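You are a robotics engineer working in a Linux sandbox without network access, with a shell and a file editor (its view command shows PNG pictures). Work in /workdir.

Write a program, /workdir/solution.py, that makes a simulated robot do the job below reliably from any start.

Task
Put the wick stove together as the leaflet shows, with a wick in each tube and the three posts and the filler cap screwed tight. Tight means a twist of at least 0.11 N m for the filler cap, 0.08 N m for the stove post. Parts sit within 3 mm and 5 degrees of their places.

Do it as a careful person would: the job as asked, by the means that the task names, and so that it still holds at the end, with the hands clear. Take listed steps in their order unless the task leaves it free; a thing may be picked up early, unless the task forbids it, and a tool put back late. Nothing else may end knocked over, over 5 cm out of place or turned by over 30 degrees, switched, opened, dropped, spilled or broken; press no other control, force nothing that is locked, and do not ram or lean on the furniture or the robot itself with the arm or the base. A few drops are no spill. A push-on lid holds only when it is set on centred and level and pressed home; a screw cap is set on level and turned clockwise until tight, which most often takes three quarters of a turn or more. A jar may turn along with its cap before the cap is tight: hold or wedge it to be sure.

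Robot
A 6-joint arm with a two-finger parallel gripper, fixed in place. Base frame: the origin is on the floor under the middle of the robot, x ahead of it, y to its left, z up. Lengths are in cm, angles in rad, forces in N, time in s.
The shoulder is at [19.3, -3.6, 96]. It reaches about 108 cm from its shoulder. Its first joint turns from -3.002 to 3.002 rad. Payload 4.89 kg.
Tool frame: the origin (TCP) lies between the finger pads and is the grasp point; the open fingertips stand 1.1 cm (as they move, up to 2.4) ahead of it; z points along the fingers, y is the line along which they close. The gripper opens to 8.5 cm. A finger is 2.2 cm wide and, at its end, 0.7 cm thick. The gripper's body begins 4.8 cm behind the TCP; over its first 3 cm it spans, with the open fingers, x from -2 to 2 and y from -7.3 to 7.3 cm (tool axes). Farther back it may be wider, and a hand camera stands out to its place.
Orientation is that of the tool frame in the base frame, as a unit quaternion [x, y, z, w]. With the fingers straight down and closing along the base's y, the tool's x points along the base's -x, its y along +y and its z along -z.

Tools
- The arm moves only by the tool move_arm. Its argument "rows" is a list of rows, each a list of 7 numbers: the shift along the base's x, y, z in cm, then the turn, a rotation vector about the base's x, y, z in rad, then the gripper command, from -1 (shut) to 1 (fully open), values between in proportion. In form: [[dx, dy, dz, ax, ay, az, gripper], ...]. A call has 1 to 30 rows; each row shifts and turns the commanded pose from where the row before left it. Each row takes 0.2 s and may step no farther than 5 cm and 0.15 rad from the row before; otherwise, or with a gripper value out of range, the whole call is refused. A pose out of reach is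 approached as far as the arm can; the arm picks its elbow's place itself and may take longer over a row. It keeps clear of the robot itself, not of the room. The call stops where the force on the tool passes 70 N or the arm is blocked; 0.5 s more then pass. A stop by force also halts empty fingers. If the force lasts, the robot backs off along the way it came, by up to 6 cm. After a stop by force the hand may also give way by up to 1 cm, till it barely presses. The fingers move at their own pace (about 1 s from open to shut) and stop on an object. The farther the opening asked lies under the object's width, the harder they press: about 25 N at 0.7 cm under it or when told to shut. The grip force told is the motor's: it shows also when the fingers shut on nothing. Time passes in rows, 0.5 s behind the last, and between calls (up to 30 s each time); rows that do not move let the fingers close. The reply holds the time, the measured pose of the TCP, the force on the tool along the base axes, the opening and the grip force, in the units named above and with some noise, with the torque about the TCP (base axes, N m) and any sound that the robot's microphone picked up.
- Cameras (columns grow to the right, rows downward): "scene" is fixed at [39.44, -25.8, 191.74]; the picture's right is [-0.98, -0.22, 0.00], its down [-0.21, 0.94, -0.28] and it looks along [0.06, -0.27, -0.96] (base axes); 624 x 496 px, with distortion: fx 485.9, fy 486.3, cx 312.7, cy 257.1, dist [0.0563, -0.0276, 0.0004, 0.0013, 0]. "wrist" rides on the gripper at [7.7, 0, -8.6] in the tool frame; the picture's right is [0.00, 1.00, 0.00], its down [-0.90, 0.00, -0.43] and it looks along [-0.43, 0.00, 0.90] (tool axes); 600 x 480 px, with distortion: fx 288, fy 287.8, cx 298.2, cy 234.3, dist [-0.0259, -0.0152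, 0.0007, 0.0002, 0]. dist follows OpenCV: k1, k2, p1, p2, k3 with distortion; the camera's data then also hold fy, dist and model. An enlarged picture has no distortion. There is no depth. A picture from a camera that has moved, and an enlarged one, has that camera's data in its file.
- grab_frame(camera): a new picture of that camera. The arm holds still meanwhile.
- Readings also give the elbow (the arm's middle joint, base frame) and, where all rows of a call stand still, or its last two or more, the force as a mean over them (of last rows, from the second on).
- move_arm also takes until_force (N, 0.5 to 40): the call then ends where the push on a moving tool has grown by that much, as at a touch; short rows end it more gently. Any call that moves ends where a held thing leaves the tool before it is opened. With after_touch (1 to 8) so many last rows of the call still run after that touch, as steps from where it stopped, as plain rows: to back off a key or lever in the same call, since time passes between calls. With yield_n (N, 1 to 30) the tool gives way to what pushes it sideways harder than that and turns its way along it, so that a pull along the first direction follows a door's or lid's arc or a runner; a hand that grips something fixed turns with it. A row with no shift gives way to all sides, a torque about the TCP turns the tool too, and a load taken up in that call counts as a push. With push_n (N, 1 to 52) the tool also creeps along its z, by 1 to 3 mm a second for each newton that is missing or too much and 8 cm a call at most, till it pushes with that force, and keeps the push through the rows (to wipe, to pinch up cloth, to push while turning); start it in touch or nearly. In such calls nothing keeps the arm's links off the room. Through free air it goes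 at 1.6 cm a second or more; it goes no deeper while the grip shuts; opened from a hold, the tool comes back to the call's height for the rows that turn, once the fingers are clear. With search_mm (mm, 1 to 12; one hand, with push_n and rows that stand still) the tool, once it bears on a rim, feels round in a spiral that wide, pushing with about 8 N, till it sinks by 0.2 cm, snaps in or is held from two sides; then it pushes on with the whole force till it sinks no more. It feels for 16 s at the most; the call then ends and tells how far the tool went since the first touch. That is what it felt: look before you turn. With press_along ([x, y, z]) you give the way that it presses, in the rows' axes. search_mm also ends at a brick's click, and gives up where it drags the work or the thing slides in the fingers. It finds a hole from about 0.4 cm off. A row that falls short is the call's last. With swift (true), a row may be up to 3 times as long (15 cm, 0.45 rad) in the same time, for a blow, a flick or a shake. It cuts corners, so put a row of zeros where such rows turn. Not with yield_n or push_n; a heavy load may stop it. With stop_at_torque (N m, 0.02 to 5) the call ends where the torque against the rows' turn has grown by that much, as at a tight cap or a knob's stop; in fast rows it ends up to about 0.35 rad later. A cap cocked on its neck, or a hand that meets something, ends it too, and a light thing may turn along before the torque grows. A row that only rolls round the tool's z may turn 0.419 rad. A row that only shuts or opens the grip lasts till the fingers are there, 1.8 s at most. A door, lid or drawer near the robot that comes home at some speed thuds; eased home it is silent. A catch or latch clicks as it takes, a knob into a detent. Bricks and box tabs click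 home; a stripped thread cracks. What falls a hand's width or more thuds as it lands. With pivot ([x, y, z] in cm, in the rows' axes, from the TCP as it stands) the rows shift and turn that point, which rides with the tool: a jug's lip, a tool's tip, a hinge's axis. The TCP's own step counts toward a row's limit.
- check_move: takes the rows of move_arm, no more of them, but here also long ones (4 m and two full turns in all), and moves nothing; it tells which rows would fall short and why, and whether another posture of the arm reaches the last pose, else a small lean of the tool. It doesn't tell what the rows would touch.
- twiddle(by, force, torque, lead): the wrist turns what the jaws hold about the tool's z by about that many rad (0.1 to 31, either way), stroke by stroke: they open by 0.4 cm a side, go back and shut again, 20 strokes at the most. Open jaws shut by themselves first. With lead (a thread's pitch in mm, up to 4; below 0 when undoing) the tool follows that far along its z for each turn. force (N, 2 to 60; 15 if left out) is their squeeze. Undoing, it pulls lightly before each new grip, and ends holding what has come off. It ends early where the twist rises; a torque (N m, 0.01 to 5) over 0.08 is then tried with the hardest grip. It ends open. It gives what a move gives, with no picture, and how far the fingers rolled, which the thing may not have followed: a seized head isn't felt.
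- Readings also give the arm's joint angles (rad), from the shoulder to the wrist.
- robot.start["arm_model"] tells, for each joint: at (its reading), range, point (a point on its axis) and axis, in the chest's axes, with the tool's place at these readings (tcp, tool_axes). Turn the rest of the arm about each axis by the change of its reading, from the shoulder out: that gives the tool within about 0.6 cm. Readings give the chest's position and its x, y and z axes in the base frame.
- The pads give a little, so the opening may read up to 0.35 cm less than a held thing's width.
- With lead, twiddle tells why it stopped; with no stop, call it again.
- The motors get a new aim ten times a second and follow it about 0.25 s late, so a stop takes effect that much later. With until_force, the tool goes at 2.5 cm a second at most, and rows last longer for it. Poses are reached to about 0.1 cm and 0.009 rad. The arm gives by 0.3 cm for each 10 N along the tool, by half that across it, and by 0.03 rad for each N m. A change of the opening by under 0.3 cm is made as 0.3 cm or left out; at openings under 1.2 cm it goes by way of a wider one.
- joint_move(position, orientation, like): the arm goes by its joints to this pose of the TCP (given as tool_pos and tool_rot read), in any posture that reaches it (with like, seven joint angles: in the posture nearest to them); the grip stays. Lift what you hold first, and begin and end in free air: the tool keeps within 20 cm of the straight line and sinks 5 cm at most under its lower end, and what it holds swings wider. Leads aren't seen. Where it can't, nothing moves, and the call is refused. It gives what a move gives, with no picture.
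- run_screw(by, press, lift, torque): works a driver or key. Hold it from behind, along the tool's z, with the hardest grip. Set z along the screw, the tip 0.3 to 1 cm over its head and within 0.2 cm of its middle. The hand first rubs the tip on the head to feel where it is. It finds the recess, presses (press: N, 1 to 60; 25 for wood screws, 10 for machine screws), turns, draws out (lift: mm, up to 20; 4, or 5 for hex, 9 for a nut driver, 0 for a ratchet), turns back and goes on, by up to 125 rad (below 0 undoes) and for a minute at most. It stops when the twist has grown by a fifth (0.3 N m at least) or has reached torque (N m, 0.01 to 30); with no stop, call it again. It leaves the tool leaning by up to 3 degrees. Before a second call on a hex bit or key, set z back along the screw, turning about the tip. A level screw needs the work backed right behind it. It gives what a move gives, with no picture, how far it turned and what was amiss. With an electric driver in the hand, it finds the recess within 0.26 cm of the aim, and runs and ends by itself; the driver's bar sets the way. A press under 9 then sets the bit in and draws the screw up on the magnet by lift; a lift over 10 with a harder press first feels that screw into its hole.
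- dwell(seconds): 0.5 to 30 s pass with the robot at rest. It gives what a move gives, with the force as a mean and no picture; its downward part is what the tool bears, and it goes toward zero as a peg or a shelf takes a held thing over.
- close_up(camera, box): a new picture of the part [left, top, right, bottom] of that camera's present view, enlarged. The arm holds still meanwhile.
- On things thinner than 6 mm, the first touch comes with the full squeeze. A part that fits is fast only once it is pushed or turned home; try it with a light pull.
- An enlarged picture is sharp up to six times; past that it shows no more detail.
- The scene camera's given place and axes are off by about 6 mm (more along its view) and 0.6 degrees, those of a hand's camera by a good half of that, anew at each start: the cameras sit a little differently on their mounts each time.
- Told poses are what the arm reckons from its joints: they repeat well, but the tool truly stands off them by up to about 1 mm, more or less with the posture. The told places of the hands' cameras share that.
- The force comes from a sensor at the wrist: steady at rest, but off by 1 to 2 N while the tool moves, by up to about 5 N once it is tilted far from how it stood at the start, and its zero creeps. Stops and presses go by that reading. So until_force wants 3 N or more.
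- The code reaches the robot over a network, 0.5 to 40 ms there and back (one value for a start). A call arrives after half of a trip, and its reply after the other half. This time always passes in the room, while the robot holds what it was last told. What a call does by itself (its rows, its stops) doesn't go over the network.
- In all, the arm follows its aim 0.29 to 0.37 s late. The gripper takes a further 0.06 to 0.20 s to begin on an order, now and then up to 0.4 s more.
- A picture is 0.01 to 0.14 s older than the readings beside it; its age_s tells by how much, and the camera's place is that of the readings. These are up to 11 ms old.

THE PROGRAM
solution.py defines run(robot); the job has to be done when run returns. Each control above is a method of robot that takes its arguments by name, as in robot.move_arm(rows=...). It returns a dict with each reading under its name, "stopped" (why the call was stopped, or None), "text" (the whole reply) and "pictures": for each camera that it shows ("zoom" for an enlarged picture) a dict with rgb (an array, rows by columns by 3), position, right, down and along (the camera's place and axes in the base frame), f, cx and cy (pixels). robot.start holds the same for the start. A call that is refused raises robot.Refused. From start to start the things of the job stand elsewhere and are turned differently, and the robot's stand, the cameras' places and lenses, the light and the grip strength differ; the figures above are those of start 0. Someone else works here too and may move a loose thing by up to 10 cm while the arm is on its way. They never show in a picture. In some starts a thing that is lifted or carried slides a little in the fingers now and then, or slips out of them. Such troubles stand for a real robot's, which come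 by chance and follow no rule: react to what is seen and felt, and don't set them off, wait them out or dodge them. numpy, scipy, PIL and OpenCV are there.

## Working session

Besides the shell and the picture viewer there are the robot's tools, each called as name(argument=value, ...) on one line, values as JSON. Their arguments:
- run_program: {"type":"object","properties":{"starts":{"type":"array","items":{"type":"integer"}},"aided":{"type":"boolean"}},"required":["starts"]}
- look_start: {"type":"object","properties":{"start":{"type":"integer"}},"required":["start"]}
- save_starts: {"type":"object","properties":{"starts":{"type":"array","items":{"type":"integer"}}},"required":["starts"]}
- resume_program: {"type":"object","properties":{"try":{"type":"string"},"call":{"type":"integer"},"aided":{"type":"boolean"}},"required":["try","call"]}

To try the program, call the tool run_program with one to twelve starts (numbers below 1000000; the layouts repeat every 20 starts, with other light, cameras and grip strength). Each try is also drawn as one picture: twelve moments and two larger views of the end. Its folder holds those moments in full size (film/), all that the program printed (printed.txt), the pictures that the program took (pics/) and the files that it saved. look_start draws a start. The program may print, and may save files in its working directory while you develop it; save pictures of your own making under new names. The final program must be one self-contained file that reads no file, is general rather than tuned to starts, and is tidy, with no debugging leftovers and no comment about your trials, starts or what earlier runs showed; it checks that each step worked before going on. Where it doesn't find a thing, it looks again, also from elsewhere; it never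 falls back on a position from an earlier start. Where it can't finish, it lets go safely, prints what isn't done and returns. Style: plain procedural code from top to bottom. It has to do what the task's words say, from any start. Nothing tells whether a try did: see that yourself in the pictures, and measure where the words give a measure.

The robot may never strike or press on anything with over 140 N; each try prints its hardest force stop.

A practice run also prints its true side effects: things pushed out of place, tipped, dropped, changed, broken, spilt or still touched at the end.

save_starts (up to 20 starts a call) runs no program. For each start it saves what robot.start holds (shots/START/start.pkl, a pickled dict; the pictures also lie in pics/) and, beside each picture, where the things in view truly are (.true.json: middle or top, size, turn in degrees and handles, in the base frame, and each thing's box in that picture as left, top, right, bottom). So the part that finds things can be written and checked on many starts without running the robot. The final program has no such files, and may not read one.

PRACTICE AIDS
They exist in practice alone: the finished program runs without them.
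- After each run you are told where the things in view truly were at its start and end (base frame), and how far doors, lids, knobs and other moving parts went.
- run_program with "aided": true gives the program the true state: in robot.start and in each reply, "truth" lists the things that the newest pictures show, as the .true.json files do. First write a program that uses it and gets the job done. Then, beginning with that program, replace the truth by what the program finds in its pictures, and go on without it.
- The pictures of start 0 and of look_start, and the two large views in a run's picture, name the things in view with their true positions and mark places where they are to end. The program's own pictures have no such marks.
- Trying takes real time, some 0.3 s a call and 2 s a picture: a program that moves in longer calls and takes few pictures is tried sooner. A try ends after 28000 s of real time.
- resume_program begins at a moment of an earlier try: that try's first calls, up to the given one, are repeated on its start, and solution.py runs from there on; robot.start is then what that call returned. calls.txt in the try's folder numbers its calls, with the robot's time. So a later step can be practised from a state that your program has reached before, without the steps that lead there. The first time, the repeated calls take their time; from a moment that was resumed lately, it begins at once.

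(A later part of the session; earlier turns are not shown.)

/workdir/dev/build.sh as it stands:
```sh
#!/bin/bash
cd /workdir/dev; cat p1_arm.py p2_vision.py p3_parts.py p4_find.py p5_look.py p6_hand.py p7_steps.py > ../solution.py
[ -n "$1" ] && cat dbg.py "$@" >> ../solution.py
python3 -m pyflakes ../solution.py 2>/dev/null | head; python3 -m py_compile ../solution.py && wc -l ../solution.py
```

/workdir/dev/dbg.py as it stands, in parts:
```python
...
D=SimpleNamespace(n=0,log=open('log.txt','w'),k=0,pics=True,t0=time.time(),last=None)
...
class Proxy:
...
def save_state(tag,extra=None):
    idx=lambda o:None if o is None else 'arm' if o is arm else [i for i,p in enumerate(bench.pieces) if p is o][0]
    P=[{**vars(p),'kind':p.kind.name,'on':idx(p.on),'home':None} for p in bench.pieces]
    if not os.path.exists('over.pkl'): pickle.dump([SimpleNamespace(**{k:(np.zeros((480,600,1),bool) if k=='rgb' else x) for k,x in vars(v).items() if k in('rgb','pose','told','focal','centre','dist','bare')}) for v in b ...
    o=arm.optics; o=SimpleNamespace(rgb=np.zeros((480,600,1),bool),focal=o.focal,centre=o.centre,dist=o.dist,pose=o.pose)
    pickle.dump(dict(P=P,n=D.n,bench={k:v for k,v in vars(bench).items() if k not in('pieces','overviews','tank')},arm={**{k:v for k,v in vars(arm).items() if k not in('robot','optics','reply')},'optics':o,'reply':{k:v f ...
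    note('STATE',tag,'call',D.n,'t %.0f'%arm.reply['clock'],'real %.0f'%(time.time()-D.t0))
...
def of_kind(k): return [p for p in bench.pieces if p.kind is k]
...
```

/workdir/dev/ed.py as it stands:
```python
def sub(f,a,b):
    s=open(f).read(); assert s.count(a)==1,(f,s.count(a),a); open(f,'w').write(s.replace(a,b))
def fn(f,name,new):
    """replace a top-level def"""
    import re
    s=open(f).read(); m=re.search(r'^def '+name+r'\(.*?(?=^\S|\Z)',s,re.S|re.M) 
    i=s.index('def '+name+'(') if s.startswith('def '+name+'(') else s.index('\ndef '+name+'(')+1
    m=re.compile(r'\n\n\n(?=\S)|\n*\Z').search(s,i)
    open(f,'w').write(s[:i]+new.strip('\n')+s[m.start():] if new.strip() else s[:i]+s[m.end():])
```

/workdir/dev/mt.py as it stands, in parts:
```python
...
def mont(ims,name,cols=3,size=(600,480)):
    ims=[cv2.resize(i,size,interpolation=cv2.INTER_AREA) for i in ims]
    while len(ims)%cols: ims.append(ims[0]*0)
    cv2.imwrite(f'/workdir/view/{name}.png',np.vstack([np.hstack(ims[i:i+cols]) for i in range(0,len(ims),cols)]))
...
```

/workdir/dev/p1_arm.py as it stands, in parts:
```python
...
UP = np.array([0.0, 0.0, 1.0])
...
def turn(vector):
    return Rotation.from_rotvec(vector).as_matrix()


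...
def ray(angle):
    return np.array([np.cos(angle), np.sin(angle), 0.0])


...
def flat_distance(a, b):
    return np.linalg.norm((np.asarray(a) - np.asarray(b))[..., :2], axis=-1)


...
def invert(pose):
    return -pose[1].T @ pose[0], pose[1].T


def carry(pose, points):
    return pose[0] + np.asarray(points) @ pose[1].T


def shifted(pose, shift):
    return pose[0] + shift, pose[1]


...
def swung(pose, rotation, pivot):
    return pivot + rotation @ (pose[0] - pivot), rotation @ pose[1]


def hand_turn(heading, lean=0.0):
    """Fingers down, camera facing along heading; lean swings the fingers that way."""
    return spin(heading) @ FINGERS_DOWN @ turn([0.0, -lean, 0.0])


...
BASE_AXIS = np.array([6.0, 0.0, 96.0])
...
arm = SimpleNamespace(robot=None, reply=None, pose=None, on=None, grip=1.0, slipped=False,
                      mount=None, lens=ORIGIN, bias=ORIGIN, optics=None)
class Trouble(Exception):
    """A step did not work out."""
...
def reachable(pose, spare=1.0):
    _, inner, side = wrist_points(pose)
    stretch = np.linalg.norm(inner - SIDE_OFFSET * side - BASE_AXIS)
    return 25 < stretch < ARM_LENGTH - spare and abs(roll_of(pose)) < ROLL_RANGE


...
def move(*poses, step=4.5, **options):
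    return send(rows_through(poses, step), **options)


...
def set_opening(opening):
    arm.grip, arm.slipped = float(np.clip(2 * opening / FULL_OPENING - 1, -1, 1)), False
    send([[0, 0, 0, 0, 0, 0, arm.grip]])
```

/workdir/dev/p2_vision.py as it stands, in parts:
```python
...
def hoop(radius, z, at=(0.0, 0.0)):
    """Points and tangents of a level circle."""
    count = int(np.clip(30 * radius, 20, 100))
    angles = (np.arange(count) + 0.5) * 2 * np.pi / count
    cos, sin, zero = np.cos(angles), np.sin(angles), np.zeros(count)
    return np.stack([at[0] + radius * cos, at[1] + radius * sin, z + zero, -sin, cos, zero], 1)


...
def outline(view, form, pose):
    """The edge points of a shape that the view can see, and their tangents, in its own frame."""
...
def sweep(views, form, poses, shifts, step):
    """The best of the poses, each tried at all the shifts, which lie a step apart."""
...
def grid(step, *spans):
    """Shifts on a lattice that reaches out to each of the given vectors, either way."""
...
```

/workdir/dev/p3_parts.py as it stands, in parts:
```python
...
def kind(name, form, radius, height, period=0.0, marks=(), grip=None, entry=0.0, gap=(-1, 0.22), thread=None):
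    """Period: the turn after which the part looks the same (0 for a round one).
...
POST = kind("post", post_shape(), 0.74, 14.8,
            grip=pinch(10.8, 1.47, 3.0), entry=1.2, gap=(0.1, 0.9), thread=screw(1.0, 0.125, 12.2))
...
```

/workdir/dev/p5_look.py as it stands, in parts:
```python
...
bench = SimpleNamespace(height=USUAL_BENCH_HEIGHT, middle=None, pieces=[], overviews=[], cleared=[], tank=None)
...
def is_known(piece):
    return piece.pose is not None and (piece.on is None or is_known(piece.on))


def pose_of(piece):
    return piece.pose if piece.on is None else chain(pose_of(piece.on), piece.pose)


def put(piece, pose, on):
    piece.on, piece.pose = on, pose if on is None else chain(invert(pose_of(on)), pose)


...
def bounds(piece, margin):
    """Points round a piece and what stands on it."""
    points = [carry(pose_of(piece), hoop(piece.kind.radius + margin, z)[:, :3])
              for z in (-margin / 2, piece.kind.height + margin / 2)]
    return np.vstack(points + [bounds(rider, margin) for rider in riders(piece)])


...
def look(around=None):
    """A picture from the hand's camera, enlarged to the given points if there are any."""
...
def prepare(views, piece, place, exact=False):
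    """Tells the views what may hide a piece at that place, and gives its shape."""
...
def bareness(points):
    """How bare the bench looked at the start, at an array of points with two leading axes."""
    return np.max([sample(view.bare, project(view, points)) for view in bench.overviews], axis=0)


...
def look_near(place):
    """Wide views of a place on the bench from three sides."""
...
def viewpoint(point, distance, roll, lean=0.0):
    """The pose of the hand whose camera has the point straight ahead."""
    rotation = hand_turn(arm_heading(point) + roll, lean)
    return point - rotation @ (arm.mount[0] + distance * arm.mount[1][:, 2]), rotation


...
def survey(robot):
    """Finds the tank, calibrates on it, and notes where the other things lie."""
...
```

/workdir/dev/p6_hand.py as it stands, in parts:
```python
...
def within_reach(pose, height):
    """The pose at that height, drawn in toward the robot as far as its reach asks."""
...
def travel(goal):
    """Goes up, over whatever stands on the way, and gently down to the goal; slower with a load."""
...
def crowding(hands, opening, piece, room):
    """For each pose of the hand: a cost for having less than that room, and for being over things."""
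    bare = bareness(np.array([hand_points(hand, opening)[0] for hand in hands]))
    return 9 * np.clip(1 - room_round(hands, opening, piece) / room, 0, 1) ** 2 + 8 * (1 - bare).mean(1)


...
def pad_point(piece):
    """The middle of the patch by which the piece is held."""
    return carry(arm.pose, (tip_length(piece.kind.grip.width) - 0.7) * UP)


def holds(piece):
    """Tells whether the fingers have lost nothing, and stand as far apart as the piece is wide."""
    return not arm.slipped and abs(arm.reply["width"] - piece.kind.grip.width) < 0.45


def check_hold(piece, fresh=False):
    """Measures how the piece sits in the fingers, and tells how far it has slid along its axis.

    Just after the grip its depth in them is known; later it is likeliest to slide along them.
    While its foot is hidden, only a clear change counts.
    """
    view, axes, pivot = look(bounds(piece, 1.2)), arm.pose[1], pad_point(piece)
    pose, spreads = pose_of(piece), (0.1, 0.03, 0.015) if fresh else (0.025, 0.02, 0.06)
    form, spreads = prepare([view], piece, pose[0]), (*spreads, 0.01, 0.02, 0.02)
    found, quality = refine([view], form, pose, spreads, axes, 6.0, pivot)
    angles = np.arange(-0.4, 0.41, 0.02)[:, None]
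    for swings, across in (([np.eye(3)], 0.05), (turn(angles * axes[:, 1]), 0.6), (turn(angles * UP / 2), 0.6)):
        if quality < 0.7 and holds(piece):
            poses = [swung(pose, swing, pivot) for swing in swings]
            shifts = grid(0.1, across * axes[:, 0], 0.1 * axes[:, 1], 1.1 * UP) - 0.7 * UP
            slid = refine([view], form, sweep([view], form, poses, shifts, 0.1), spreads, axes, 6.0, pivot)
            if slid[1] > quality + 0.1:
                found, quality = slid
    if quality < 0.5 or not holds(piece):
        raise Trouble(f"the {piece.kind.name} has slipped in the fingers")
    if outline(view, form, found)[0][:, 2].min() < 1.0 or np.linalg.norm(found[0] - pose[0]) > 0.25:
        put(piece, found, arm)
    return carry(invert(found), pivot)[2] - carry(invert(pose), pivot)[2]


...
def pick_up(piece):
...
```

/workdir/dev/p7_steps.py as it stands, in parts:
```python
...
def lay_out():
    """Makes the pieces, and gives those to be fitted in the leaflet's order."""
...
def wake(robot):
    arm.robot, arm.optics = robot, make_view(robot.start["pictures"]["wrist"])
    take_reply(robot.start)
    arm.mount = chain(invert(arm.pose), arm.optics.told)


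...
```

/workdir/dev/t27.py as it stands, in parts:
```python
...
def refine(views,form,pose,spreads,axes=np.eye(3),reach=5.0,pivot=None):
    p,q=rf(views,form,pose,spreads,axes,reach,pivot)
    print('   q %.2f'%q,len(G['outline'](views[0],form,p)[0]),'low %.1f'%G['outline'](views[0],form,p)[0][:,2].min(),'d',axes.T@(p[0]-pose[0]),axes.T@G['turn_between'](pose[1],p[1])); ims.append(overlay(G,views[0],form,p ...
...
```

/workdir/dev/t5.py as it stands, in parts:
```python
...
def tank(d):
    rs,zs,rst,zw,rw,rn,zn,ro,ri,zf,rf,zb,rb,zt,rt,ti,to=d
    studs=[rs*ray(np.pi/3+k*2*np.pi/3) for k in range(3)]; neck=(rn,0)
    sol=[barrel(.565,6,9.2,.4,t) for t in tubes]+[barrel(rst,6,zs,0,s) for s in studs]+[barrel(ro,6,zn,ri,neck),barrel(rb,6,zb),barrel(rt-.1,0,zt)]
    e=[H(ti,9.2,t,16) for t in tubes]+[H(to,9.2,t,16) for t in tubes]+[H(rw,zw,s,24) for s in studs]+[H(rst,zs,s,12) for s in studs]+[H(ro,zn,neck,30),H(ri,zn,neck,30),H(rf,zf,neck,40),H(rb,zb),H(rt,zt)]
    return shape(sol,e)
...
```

View /workdir/view/a.png

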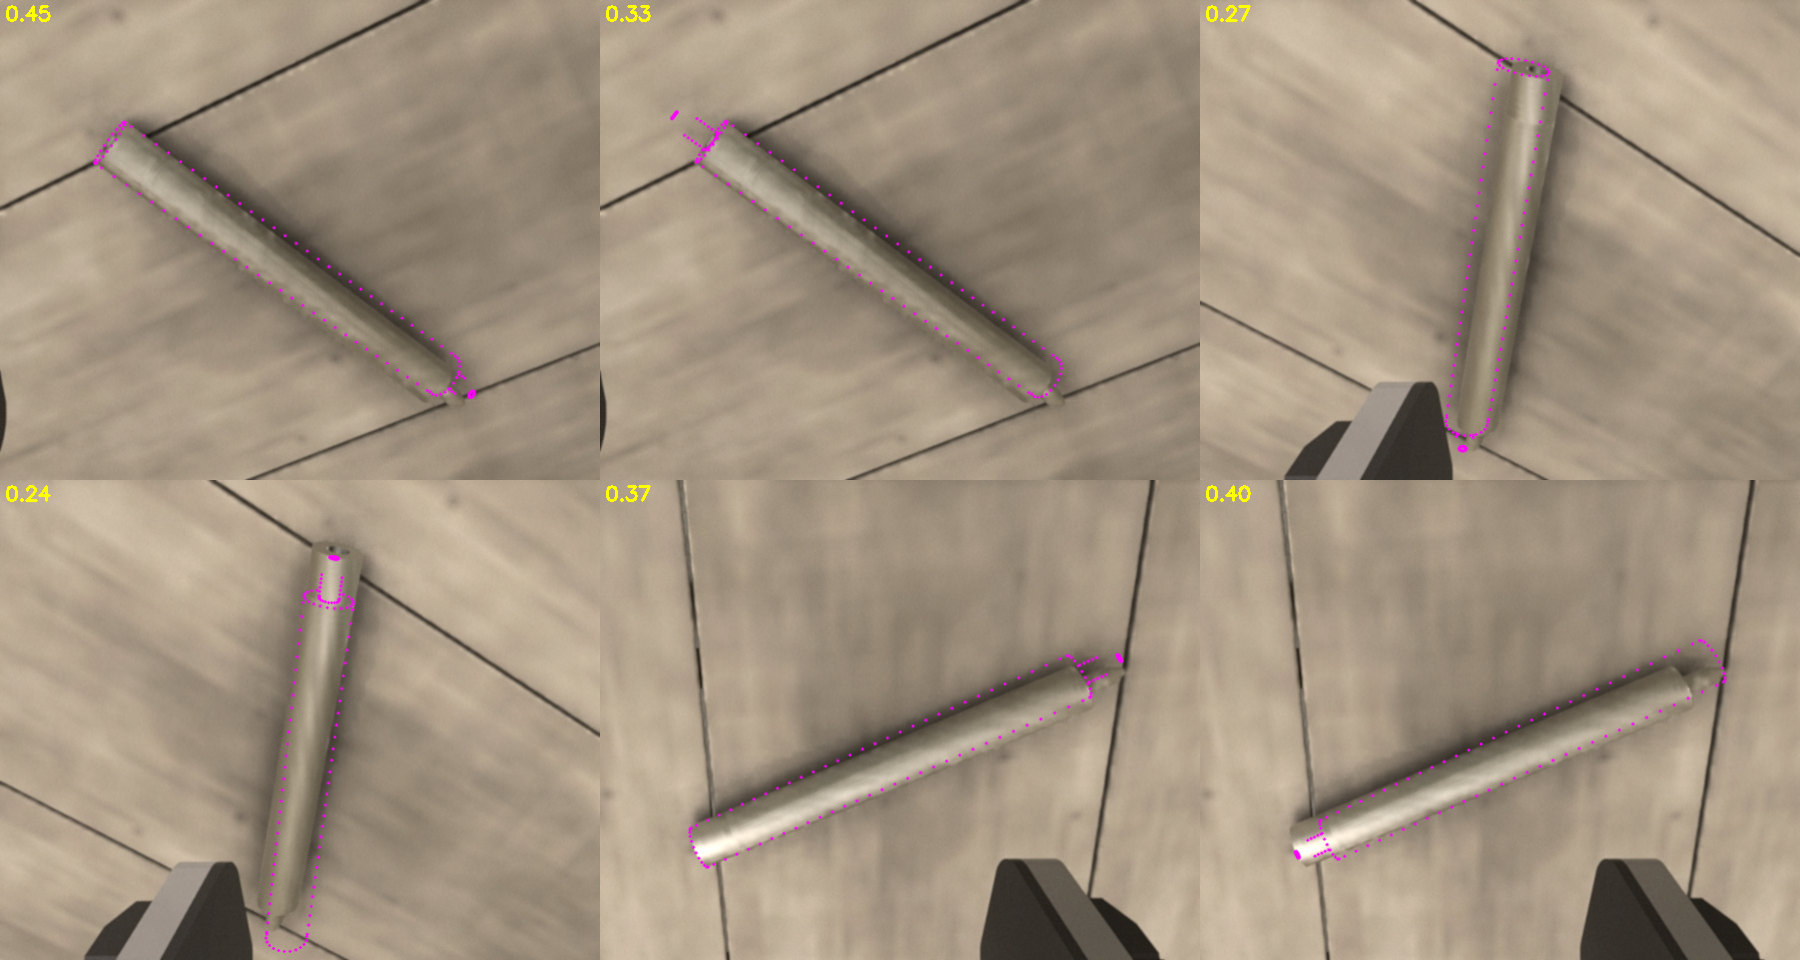

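```bash
cd /workdir; python3 - <<'E'
import sys; sys.path.insert(0,'/workdir/dev')
from ed import *
f='dev/p6_hand.py'
fn(f,'check_hold','''
def measure_hold(piece, fresh=False):
    """Measures how the piece sits in the fingers; gives how far it has slid along its axis, or None.

    Just after the grip its depth in them is known; later it is likeliest to slide along them.
    While its foot is hidden, its tilt cannot be told, and only a clear slide counts.
    """
    view, axes, pivot = look(bounds(piece, 1.2)), arm.pose[1], pad_point(piece)
    pose, spreads = pose_of(piece), (0.1, 0.03, 0.015) if fresh else (0.025, 0.02, 0.06)
    form, spreads = prepare([view], piece, pose[0]), (*spreads, 0.01, 0.02, 0.02)
    found, quality = refine([view], form, pose, spreads, axes, 6.0, pivot)
    angles, foot_shows = np.arange(-0.4, 0.41, 0.02)[:, None], (outline(view, form, pose)[0][:, 2] < 1.0).any()
    ways = [([np.eye(3)], 0.05), (turn(angles * axes[:, 1]), 0.6), (turn(angles * UP / 2), 0.6)]
    for swings, across in ways if foot_shows else ways[:1]:
        if quality < 0.7 and holds(piece):
            poses = [swung(pose, swing, pivot) for swing in swings]
            shifts = grid(0.1, across * axes[:, 0], 0.1 * axes[:, 1], 1.1 * UP) - 0.7 * UP
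            slid = refine([view], form, sweep([view], form, poses, shifts, 0.1), spreads, axes, 6.0, pivot)
            if slid[1] > quality + 0.1:
                found, quality = slid
    if quality < 0.5 or not holds(piece):
        return None
    slide = carry(invert(found), pivot)[2] - carry(invert(pose), pivot)[2]
    if foot_shows or abs(slide) > 0.25:
        put(piece, found if foot_shows else shifted(pose, -slide * pose[1][:, 2]), arm)
    return slide


def check_hold(piece, fresh=False):
    slide = measure_hold(piece, fresh)
    if slide is None:
        raise Trouble(f"the {piece.kind.name} has slipped in the fingers")
    return slide
''')
E
cat > dev/e77.py <<'E'
def slim(v): return SimpleNamespace(**{k:(x.astype(np.uint8) if k=='rgb' else x) for k,x in vars(v).items() if k not in('slopes','masks')})
def run(robot):
    robot=Proxy(robot); D.pics=False
    left=lay_out(); wake(robot); survey(robot); save_state('survey'); rng=np.random.default_rng(int(abs(bench.tank.pose[0][0])*1000)); used=[]
    for k,p in enumerate(of_kind(POST)):
        try:
            pts=bench.middle+grid(2,50*ray(0),50*ray(np.pi/2)); r=flat_distance(pts,BASE_AXIS); pts=pts[(r>62)&(r<90)]
            b=bareness(pts[:,None]+np.vstack([hoop(x,0)[::4,:3] for x in (3,6,9,11)])).mean(1)
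            for u in used: b-=flat_distance(pts,u)<17
            for o in bench.pieces:
                if o.on is None and is_known(o): b-=flat_distance(pts,o.pose[0])<o.kind.radius+9
            b-=.003*flat_distance(pts,bench.middle)
            at=pts[np.argmax(b+.03*rng.random(len(b)))]; used.append(at)
            pick_up(p); H=[]
            for h in rng.uniform(0,6.3,30):
                R=hand_turn(h,1.0); hand=(at+7*ray(h)+1.0*UP-R@p.pose[0],R)
                if reachable(hand) and reachable(shifted(hand,10*UP)): H.append(hand)
            hand=H[int(np.argmin(crowding(H,3.,p,3.)))]
            travel(shifted(hand,6*UP)); move(hand,step=.5,until_force=5); p.on,p.pose=None,None; set_opening(4); move(shifted(arm.pose,8*UP),step=1.5); arm.grip=1.
            near=[slim(v) for v in look_near(at+np.r_[rng.uniform(-7,7,2),0])]
            T=sorted([t for t in D.truth if t['name']=='stove post' and t['tilt']>30],key=lambda t:flat_distance(t['centre'],at))
            if not T: print(k,'none'); continue
            mid=np.array([*T[0]['centre'][:2],bench.height]); close=[]
            for roll in (0.2,1.5,-1.1):
                travel(within_reach(viewpoint(mid,26,roll),bench.height+18)); close.append(slim(look(mid+hoop(9,0)[:,:3])))
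            T2=sorted([t for t in D.truth if t['name']=='stove post' and t['tilt']>30],key=lambda t:flat_distance(t['centre'],at))
            pickle.dump(dict(near=near,close=close,T=T[0],T2=T2[0] if T2 else None,hand=hand,at=at),open(f'lay{k}.pkl','wb')); print(k,at[:2].round(0),T[0]['centre'],T2 and T2[0]['centre'])
        except Trouble as t:
            print(k,'trouble'); p.on,p.pose=None,None; arm.grip=1.
E
dev/build.sh e77.py
```

```text
1689 ../solution.py
```

run_program(starts=[21,22,23,24,25,26,27,28], aided=true)

```text
start 21: the program ran to its end; ended at 217 s after 96 calls; force stops 0; side effects: stove post1 on the floor; picture: runs/078_start21/film.png
truly, at the start (base frame, cm): stove tank middle [58.4, -54.0, 77.6], turned -136.0 degrees; burner plate middle [76.8, -42.1, 74.4], turned -136.0 degrees; stiff wick middle [69.4, -26.6, 76.3], turned -132.0 degrees; stiff wick middle [67.0, -29.3, 76.3], turned -132.0 degrees; stiff wick middle [64.6, -32.0, 76.3], turned -132.0 degrees; stiff wick middle [62.1, -34.6, 76.3], turned -132.0 degrees; stiff wick middle [72.2, -29.2, 76.3], turned -132.0 degrees; stiff wick middle [69.8, -31.8, 76.3], turned -132.0 degrees; stiff wick middle [67.4, -34.5, 76.3], turned -132.0 degrees; stiff wick middle [65.0, -37.2, 76.3], turned -132.0 degrees; narrow chimney middle [77.5, -18.1, 76.5], turned 171.0 degrees; middle chimney middle [48.9, -71.6, 77.4], turned -141.0 degrees; green jacket middle [71.0, -81.5, 78.3], turned 85.0 degrees; flame spreader middle [26.6, -76.0, 74.5], turned -77.0 degrees; pan ring middle [93.0, -30.3, 74.2], turned -119.0 degrees; filler cap middle [34.3, -55.9, 73.8], turned 76.0 degrees
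truly, at the end (base frame, cm): stove tank middle [58.4, -54.0, 77.6], turned -136.0 degrees; burner plate middle [76.8, -42.1, 74.4], turned -136.0 degrees; stiff wick middle [69.4, -26.6, 76.3], turned -132.0 degrees; stiff wick middle [67.0, -29.3, 76.3], turned -132.0 degrees; stiff wick middle [64.6, -32.0, 76.3], turned -132.0 degrees; stiff wick middle [62.1, -34.6, 76.3], turned -132.0 degrees; stiff wick middle [72.2, -29.2, 76.3], turned -132.0 degrees; stiff wick middle [69.8, -31.8, 76.3], turned -132.0 degrees; stiff wick middle [67.4, -34.5, 76.3], turned -132.0 degrees; stiff wick middle [65.0, -37.2, 76.3], turned -132.0 degrees; narrow chimney middle [77.5, -18.1, 76.5], turned 171.0 degrees; middle chimney middle [48.9, -71.6, 77.4], turned -141.0 degrees; green jacket middle [71.0, -81.5, 78.3], turned 85.0 degrees; flame spreader middle [26.6, -76.0, 74.5], turned -77.0 degrees; pan ring middle [93.0, -30.3, 74.2], turned -119.0 degrees; filler cap middle [34.3, -55.9, 73.8], turned 76.0 degrees
0 none
1 none
2 none

start 22: the program ran to its end; ended at 214 s after 103 calls; force stops 0; side effects: stove post0 on the floor; stove post2 on the floor; picture: runs/078_start22/film.png
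truly, at the start (base frame, cm): stove tank middle [57.3, -50.7, 77.6], turned -141.0 degrees; burner plate middle [78.7, -43.6, 74.4], turned -142.0 degrees; stiff wick middle [67.2, -20.4, 76.3], turned -133.0 degrees; stiff wick middle [64.7, -23.0, 76.3], turned -133.0 degrees; stiff wick middle [62.3, -25.6, 76.3], turned -133.0 degrees; stiff wick middle [59.8, -28.3, 76.3], turned -133.0 degrees; stiff wick middle [70.0, -23.0, 76.3], turned -133.0 degrees; stiff wick middle [67.5, -25.6, 76.3], turned -133.0 degrees; stiff wick middle [65.0, -28.2, 76.3], turned -133.0 degrees; stiff wick middle [62.6, -30.9, 76.3], turned -133.0 degrees; narrow chimney middle [80.5, -10.7, 76.5], turned -70.0 degrees; middle chimney middle [47.4, -66.0, 77.4], turned -132.0 degrees; green jacket middle [43.2, -79.6, 78.3], turned 44.0 degrees; flame spreader middle [25.0, -78.7, 74.5], turned -124.0 degrees; pan ring middle [88.7, -27.9, 74.2], turned -115.0 degrees; filler cap middle [36.9, -44.4, 73.8], turned -64.0 degrees
truly, at the end (base frame, cm): stove tank middle [57.3, -50.7, 77.6], turned -141.0 degrees; burner plate middle [78.7, -43.6, 74.4], turned -142.0 degrees; stiff wick middle [67.2, -20.4, 76.3], turned -133.0 degrees; stiff wick middle [64.7, -23.0, 76.3], turned -133.0 degrees; stiff wick middle [62.3, -25.6, 76.3], turned -133.0 degrees; stiff wick middle [59.8, -28.3, 76.3], turned -133.0 degrees; stiff wick middle [70.0, -23.0, 76.3], turned -133.0 degrees; stiff wick middle [67.5, -25.6, 76.3], turned -133.0 degrees; stiff wick middle [65.0, -28.2, 76.3], turned -133.0 degrees; stiff wick middle [62.6, -30.9, 76.3], turned -133.0 degrees; narrow chimney middle [80.5, -10.7, 76.5], turned -70.0 degrees; middle chimney middle [47.4, -66.0, 77.4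], turned -132.0 degrees; green jacket middle [43.2, -79.6, 78.3], turned 44.0 degrees; flame spreader middle [25.0, -78.7, 74.5], turned -124.0 degrees; pan ring middle [88.7, -27.9, 74.2], turned -115.0 degrees; filler cap middle [36.9, -44.4, 73.8], turned -64.0 degrees
0 none
1 none
2 none

start 23: the program ran to its end; ended at 203 s after 100 calls; force stops 0; side effects: stove post1 on the floor; picture: runs/078_start23/film.png
truly, at the start (base frame, cm): stove tank middle [45.8, -55.2, 77.6], turned -141.0 degrees; burner plate middle [67.6, -47.2, 74.4], turned -125.0 degrees; stiff wick middle [59.1, -29.2, 76.3], turned -132.0 degrees; stiff wick middle [56.7, -31.9, 76.3], turned -132.0 degrees; stiff wick middle [54.3, -34.5, 76.3], turned -132.0 degrees; stiff wick middle [51.8, -37.2, 76.3], turned -132.0 degrees; stiff wick middle [61.9, -31.8, 76.3], turned -132.0 degrees; stiff wick middle [59.5, -34.4, 76.3], turned -132.0 degrees; stiff wick middle [57.1, -37.1, 76.3], turned -132.0 degrees; stiff wick middle [54.6, -39.8, 76.3], turned -132.0 degrees; narrow chimney middle [65.0, -24.0, 76.5], turned -43.0 degrees; middle chimney middle [57.7, -78.9, 77.4], turned -117.0 degrees; green jacket middle [19.4, -84.5, 78.3], turned 14.0 degrees; flame spreader middle [6.8, -77.1, 74.5], turned -63.0 degrees; pan ring middle [82.1, -33.4, 74.2], turned -125.0 degrees; filler cap middle [35.3, -71.5, 73.8], turned -18.0 degrees
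truly, at the end (base frame, cm): stove tank middle [45.8, -55.2, 77.6], turned -141.0 degrees; burner plate middle [67.6, -47.2, 74.4], turned -125.0 degrees; stiff wick middle [59.1, -29.2, 76.3], turned -132.0 degrees; stiff wick middle [56.7, -31.9, 76.3], turned -132.0 degrees; stiff wick middle [54.3, -34.5, 76.3], turned -132.0 degrees; stiff wick middle [51.8, -37.2, 76.3], turned -132.0 degrees; stiff wick middle [61.9, -31.8, 76.3], turned -132.0 degrees; stiff wick middle [59.5, -34.4, 76.3], turned -132.0 degrees; stiff wick middle [57.1, -37.1, 76.3], turned -132.0 degrees; stiff wick middle [54.6, -39.8, 76.3], turned -132.0 degrees; narrow chimney middle [65.0, -24.0, 76.5], turned -43.0 degrees; middle chimney middle [57.7, -78.9, 77.4], turned -117.0 degrees; green jacket middle [19.4, -84.5, 78.3], turned 14.0 degrees; flame spreader middle [6.8, -77.1, 74.5], turned -63.0 degrees; pan ring middle [82.1, -33.4, 74.2], turned -125.0 degrees; filler cap middle [35.3, -71.5, 73.8], turned -18.0 degrees
0 none
1 none
2 none

start 24: the program ran to its end; ended at 207 s after 100 calls; force stops 0; side effects: stove post1 on the floor; stove post2 on the floor; picture: runs/078_start24/film.png
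truly, at the start (base frame, cm): stove tank middle [56.0, -55.8, 77.6], turned -133.0 degrees; burner plate middle [73.8, -45.3, 74.4], turned -120.0 degrees; stiff wick middle [67.0, -25.5, 76.3], turned -139.0 degrees; stiff wick middle [64.3, -27.8, 76.3], turned -139.0 degrees; stiff wick middle [61.6, -30.2, 76.3], turned -139.0 degrees; stiff wick middle [58.9, -32.6, 76.3], turned -139.0 degrees; stiff wick middle [69.5, -28.3, 76.3], turned -139.0 degrees; stiff wick middle [66.8, -30.7, 76.3], turned -139.0 degrees; stiff wick middle [64.1, -33.1, 76.3], turned -139.0 degrees; stiff wick middle [61.4, -35.4, 76.3], turned -139.0 degrees; narrow chimney middle [76.5, -23.7, 76.5], turned 43.0 degrees; middle chimney middle [45.4, -72.5, 77.4], turned -134.0 degrees; green jacket middle [36.2, -90.9, 78.3], turned 168.0 degrees; flame spreader middle [24.1, -77.1, 74.5], turned 74.0 degrees; pan ring middle [91.0, -33.5, 74.2], turned -122.0 degrees; filler cap middle [34.2, -55.1, 73.8], turned 3.0 degrees
truly, at the end (base frame, cm): stove tank middle [56.0, -55.8, 77.6], turned -133.0 degrees; burner plate middle [73.8, -45.3, 74.4], turned -120.0 degrees; stiff wick middle [67.0, -25.5, 76.3], turned -139.0 degrees; stiff wick middle [64.3, -27.8, 76.3], turned -139.0 degrees; stiff wick middle [61.6, -30.2, 76.3], turned -139.0 degrees; stiff wick middle [58.9, -32.6, 76.3], turned -139.0 degrees; stiff wick middle [69.5, -28.3, 76.3], turned -139.0 degrees; stiff wick middle [66.8, -30.7, 76.3], turned -139.0 degrees; stiff wick middle [64.1, -33.1, 76.3], turned -139.0 degrees; stiff wick middle [61.4, -35.4, 76.3], turned -139.0 degrees; narrow chimney middle [76.5, -23.7, 76.5], turned 43.0 degrees; middle chimney middle [45.4, -72.5, 77.4], turned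 -134.0 degrees; green jacket middle [36.2, -90.9, 78.3], turned 168.0 degrees; flame spreader middle [24.1, -77.1, 74.5], turned 74.0 degrees; pan ring middle [91.0, -33.5, 74.2], turned -122.0 degrees; filler cap middle [34.2, -55.1, 73.8], turned 3.0 degrees
0 none
1 none
2 none

start 25: the program ran to its end; ended at 209 s after 114 calls; force stops 0; side effects: stove post1 on the floor; picture: runs/078_start25/film.png
truly, at the start (base frame, cm): stove tank middle [50.9, -57.1, 77.6], turned -134.0 degrees; burner plate middle [69.7, -50.0, 74.4], turned -136.0 degrees; stiff wick middle [58.6, -26.4, 76.3], turned -126.0 degrees; stiff wick middle [56.5, -29.3, 76.3], turned -126.0 degrees; stiff wick middle [54.4, -32.2, 76.3], turned -126.0 degrees; stiff wick middle [52.3, -35.1, 76.3], turned -126.0 degrees; stiff wick middle [61.7, -28.6, 76.3], turned -126.0 degrees; stiff wick middle [59.6, -31.5, 76.3], turned -126.0 degrees; stiff wick middle [57.5, -34.4, 76.3], turned -126.0 degrees; stiff wick middle [55.3, -37.4, 76.3], turned -126.0 degrees; narrow chimney middle [69.1, -19.4, 76.5], turned 102.0 degrees; middle chimney middle [37.5, -70.7, 77.4], turned -135.0 degrees; green jacket middle [44.0, -84.4, 78.3], turned -26.0 degrees; flame spreader middle [17.2, -79.3, 74.5], turned -108.0 degrees; pan ring middle [81.9, -31.7, 74.2], turned -126.0 degrees; filler cap middle [7.8, -75.8, 73.8], turned -36.0 degrees
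truly, at the end (base frame, cm): stove tank middle [50.9, -57.1, 77.6], turned -134.0 degrees; burner plate middle [69.7, -50.0, 74.4], turned -136.0 degrees; stiff wick middle [58.6, -26.4, 76.3], turned -126.0 degrees; stiff wick middle [56.5, -29.3, 76.3], turned -126.0 degrees; stiff wick middle [54.4, -32.2, 76.3], turned -126.0 degrees; stiff wick middle [52.3, -35.1, 76.3], turned -126.0 degrees; stiff wick middle [61.7, -28.6, 76.3], turned -126.0 degrees; stiff wick middle [59.6, -31.5, 76.3], turned -126.0 degrees; stiff wick middle [57.5, -34.4, 76.3], turned -126.0 degrees; stiff wick middle [55.3, -37.4, 76.3], turned -126.0 degrees; narrow chimney middle [69.1, -19.4, 76.5], turned 102.0 degrees; middle chimney middle [37.5, -70.7, 77.4], turned -135.0 degrees; green jacket middle [44.0, -84.4, 78.3], turned -26.0 degrees; flame spreader middle [17.2, -79.3, 74.5], turned -108.0 degrees; pan ring middle [81.9, -31.7, 74.2], turned -126.0 degrees; filler cap middle [7.8, -75.8, 73.8], turned -36.0 degrees
0 none
1 none
2 none

start 26: the program ran to its end; ended at 216 s after 115 calls; force stops 0; side effects: stove post0 on the floor; picture: runs/078_start26/film.png
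truly, at the start (base frame, cm): stove tank middle [48.5, -57.9, 77.6], turned -128.0 degrees; burner plate middle [64.8, -46.1, 74.4], turned -136.0 degrees; stiff wick middle [59.8, -27.4, 76.3], turned -140.0 degrees; stiff wick middle [57.1, -29.7, 76.3], turned -140.0 degrees; stiff wick middle [54.3, -32.1, 76.3], turned -140.0 degrees; stiff wick middle [51.6, -34.4, 76.3], turned -140.0 degrees; stiff wick middle [62.3, -30.3, 76.3], turned -140.0 degrees; stiff wick middle [59.5, -32.6, 76.3], turned -140.0 degrees; stiff wick middle [56.8, -35.0, 76.3], turned -140.0 degrees; stiff wick middle [54.0, -37.3, 76.3], turned -140.0 degrees; narrow chimney middle [64.4, -21.5, 76.5], turned -143.0 degrees; middle chimney middle [33.8, -71.3, 77.4], turned 18.0 degrees; green jacket middle [21.3, -86.6, 78.3], turned -109.0 degrees; flame spreader middle [56.7, -75.2, 74.5], turned -151.0 degrees; pan ring middle [81.6, -35.0, 74.2], turned -115.0 degrees; filler cap middle [16.9, -64.0, 73.8], turned 66.0 degrees
truly, at the end (base frame, cm): stove tank middle [48.5, -57.9, 77.6], turned -128.0 degrees; burner plate middle [64.8, -46.1, 74.4], turned -136.0 degrees; narrow chimney middle [64.4, -21.5, 76.5], turned -143.0 degrees; middle chimney middle [33.8, -71.3, 77.4], turned 18.0 degrees; green jacket middle [21.3, -86.6, 78.3], turned -109.0 degrees; flame spreader middle [56.7, -75.2, 74.5], turned -151.0 degrees; pan ring middle [81.6, -35.0, 74.2], turned -115.0 degrees; filler cap middle [16.9, -64.0, 73.8], turned 66.0 degrees; stove post middle [26.9, -83.2, 0.9], turned -130.0 degrees; stove post middle [66.4, -66.0, 73.8], turned -61.0 degrees; stove post middle [42.8, -81.9, 73.8], turned 135.0 degrees; grooved post middle [-0.5, -88.9, 83.2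], turned -135.0 degrees; grooved post middle [-4.2, -92.6, 83.2], turned -135.0 degrees; grooved post middle [-7.8, -96.2, 83.2], turned -135.0 degrees; door panel middle [14.4, -100.2, 80.7], turned -45.0 degrees; plain long panel middle [10.7, -103.9, 80.7], turned -45.0 degrees
0 none
1 none
2 none

start 27: the program ran to its end; ended at 207 s after 99 calls; force stops 0; side effects: stove post0 on the floor; stove post2 on the floor; picture: runs/078_start27/film.png
truly, at the start (base frame, cm): stove tank middle [59.9, -54.4, 77.6], turned -137.0 degrees; burner plate middle [80.8, -46.0, 74.4], turned -125.0 degrees; stiff wick middle [71.0, -22.9, 76.3], turned -137.0 degrees; stiff wick middle [68.3, -25.3, 76.3], turned -137.0 degrees; stiff wick middle [65.7, -27.8, 76.3], turned -137.0 degrees; stiff wick middle [63.1, -30.2, 76.3], turned -137.0 degrees; stiff wick middle [73.6, -25.7, 76.3], turned -137.0 degrees; stiff wick middle [70.9, -28.1, 76.3], turned -137.0 degrees; stiff wick middle [68.3, -30.6, 76.3], turned -137.0 degrees; stiff wick middle [65.6, -33.0, 76.3], turned -137.0 degrees; narrow chimney middle [79.7, -13.4, 76.5], turned 50.0 degrees; middle chimney middle [49.8, -72.5, 77.4], turned -107.0 degrees; green jacket middle [36.0, -82.8, 78.3], turned -50.0 degrees; flame spreader middle [22.3, -76.3, 74.5], turned 117.0 degrees; pan ring middle [94.6, -28.0, 74.2], turned -28.0 degrees; filler cap middle [70.5, -71.8, 73.8], turned -58.0 degrees
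truly, at the end (base frame, cm): stove tank middle [59.9, -54.4, 77.6], turned -137.0 degrees; burner plate middle [80.8, -46.0, 74.4], turned -125.0 degrees; stiff wick middle [71.0, -22.9, 76.3], turned -137.0 degrees; stiff wick middle [68.3, -25.3, 76.3], turned -137.0 degrees; stiff wick middle [65.7, -27.8, 76.3], turned -137.0 degrees; stiff wick middle [63.1, -30.2, 76.3], turned -137.0 degrees; stiff wick middle [73.6, -25.7, 76.3], turned -137.0 degrees; stiff wick middle [70.9, -28.1, 76.3], turned -137.0 degrees; stiff wick middle [68.3, -30.6, 76.3], turned -137.0 degrees; stiff wick middle [65.6, -33.0, 76.3], turned -137.0 degrees; narrow chimney middle [79.7, -13.4, 76.5], turned 50.0 degrees; middle chimney middle [49.8, -72.5, 77.4], turned -107.0 degrees; green jacket middle [36.0, -82.8, 78.3], turned -50.0 degrees; flame spreader middle [22.3, -76.3, 74.5], turned 117.0 degrees; pan ring middle [94.6, -28.0, 74.2], turned -28.0 degrees; filler cap middle [70.5, -71.8, 73.8], turned -58.0 degrees
0 none
1 none
2 none

start 28: the program ran to its end; ended at 231 s after 106 calls; force stops 0; side effects: stove post0 on the floor; stove post2 on the floor; picture: runs/078_start28/film.png
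truly, at the start (base frame, cm): stove tank middle [52.2, -52.0, 77.6], turned -138.0 degrees; burner plate middle [73.3, -44.9, 74.4], turned -131.0 degrees; stiff wick middle [63.3, -21.5, 76.3], turned -137.0 degrees; stiff wick middle [60.6, -23.9, 76.3], turned -137.0 degrees; stiff wick middle [58.0, -26.4, 76.3], turned -137.0 degrees; stiff wick middle [55.3, -28.8, 76.3], turned -137.0 degrees; stiff wick middle [65.8, -24.3, 76.3], turned -137.0 degrees; stiff wick middle [63.2, -26.7, 76.3], turned -137.0 degrees; stiff wick middle [60.6, -29.1, 76.3], turned -137.0 degrees; stiff wick middle [57.9, -31.6, 76.3], turned -137.0 degrees; narrow chimney middle [74.5, -14.5, 76.5], turned -135.0 degrees; middle chimney middle [42.7, -74.1, 77.4], turned 142.0 degrees; green jacket middle [36.9, -91.6, 78.3], turned -148.0 degrees; flame spreader middle [18.0, -74.1, 74.5], turned 118.0 degrees; pan ring middle [87.1, -29.2, 74.2], turned -123.0 degrees; filler cap middle [21.7, -61.3, 73.8], turned -140.0 degrees
truly, at the end (base frame, cm): stove tank middle [52.2, -52.0, 77.6], turned -138.0 degrees; burner plate middle [73.3, -44.9, 74.4], turned -131.0 degrees; stiff wick middle [63.3, -21.5, 76.3], turned -137.0 degrees; stiff wick middle [60.6, -23.9, 76.3], turned -137.0 degrees; stiff wick middle [58.0, -26.4, 76.3], turned -137.0 degrees; stiff wick middle [55.3, -28.8, 76.3], turned -137.0 degrees; stiff wick middle [65.8, -24.3, 76.3], turned -137.0 degrees; stiff wick middle [63.2, -26.7, 76.3], turned -137.0 degrees; stiff wick middle [60.6, -29.1, 76.3], turned -137.0 degrees; stiff wick middle [57.9, -31.6, 76.3], turned -137.0 degrees; narrow chimney middle [74.5, -14.5, 76.5], turned -135.0 degrees; middle chimney middle [42.7, -74.1,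 77.4], turned 142.0 degrees; green jacket middle [36.9, -91.6, 78.3], turned -148.0 degrees; flame spreader middle [18.0, -74.1, 74.5], turned 118.0 degrees; pan ring middle [87.1, -29.2, 74.2], turned -123.0 degrees; filler cap middle [21.7, -61.3, 73.8], turned -140.0 degrees
0 none
1 none
2 none
```

```bash
cd /workdir; for r in 025 026 032 040 042 053 055 068; do for d in runs/${r}_start*; do grep -B1 "TROUBLE.*slipped out" $d/log.txt | grep -v "^--" | paste - - | sed -E "s/F \[.*TROUBLE//" | cut -c1-130 | sed "s|^|${d#runs/} |"; done; done
```

```text
032_start9 [334]   move_arm {'until_force': 8} 9 z 83.30  the narrow chimney has slipped out of the fingers
032_start9 [434]   move_arm {} 14 z 105.70  the green jacket has slipped out of the fingers
040_start21 [318]   move_arm {} 3 z 94.52  the narrow chimney has slipped out of the fingers
040_start30 [456]   move_arm {} 5 z 104.24  the post has slipped out of the fingers
040_start31 [322]   move_arm {} 3 z 94.42  the narrow chimney has slipped out of the fingers
040_start38 [175]   move_arm {'until_force': 8} 9 z 83.15  the wick has slipped out of the fingers
042_start26 [552]   move_arm {} 30 z 92.88  the pan ring has slipped out of the fingers
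042_start33 [368]   move_arm {'until_force': 8} 9 z 79.32  the flame spreader has slipped out of the fingers
042_start36 [379]   move_arm {} 23 z 95.99  the flame spreader has slipped out of the fingers
042_start36 [423]   move_arm {'until_force': 8} 9 z 86.21  the middle chimney has slipped out of the fingers
042_start39 [453]   move_arm {} 14 z 99.70  the green jacket has slipped out of the fingers
042_start49 [329]   move_arm {} 17 z 87.33  the narrow chimney has slipped out of the fingers
053_start42 [141]   move_arm {} 16 z 90.34  the wick has slipped out of the fingers
053_start47 [95]   move_arm {} 16 z 86.87  the burner plate has slipped out of the fingers
055_start61 [376]   move_arm {} 23 z 88.21  the flame spreader has slipped out of the fingers
055_start62 [84]   move_arm {'until_force': 8} 9 z 79.06  the burner plate has slipped out of the fingers
055_start62 [593]   move_arm {} 30 z 84.53  the pan ring has slipped out of the fingers
068_start87 [224]   move_arm {} 15 z 94.64  the wick has slipped out of the fingers
```

```bash
cd /workdir; grep -n "D.truth\|truth" dev/dbg.py | head; python3 - <<'E'
import sys; sys.path.insert(0,'/workdir/dev')
from off import *; from mt import mont; import cv2
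ims=[]
for r in ('078_start23','078_start26'):
    F=sorted(glob.glob(f'runs/{r}/pics/*wrist.png'))[-9:]
    ims+=[cv2.imread(f) for f in F[0::3]+F[1::3]]
mont(ims,'a',3)
E
ls runs/078_start26/pics | tail -5
```

```text
14:            if r.get('truth'): D.truth=r['truth']
54:def truth(name):
56:    return [(t['centre'],t['foot_top_z'],t['tilt'],t['yaw']) for t in getattr(D,'truth',[]) if name in t['name']]
133_wrist.png
136_wrist.json
136_wrist.png
138_wrist.json
138_wrist.png
```

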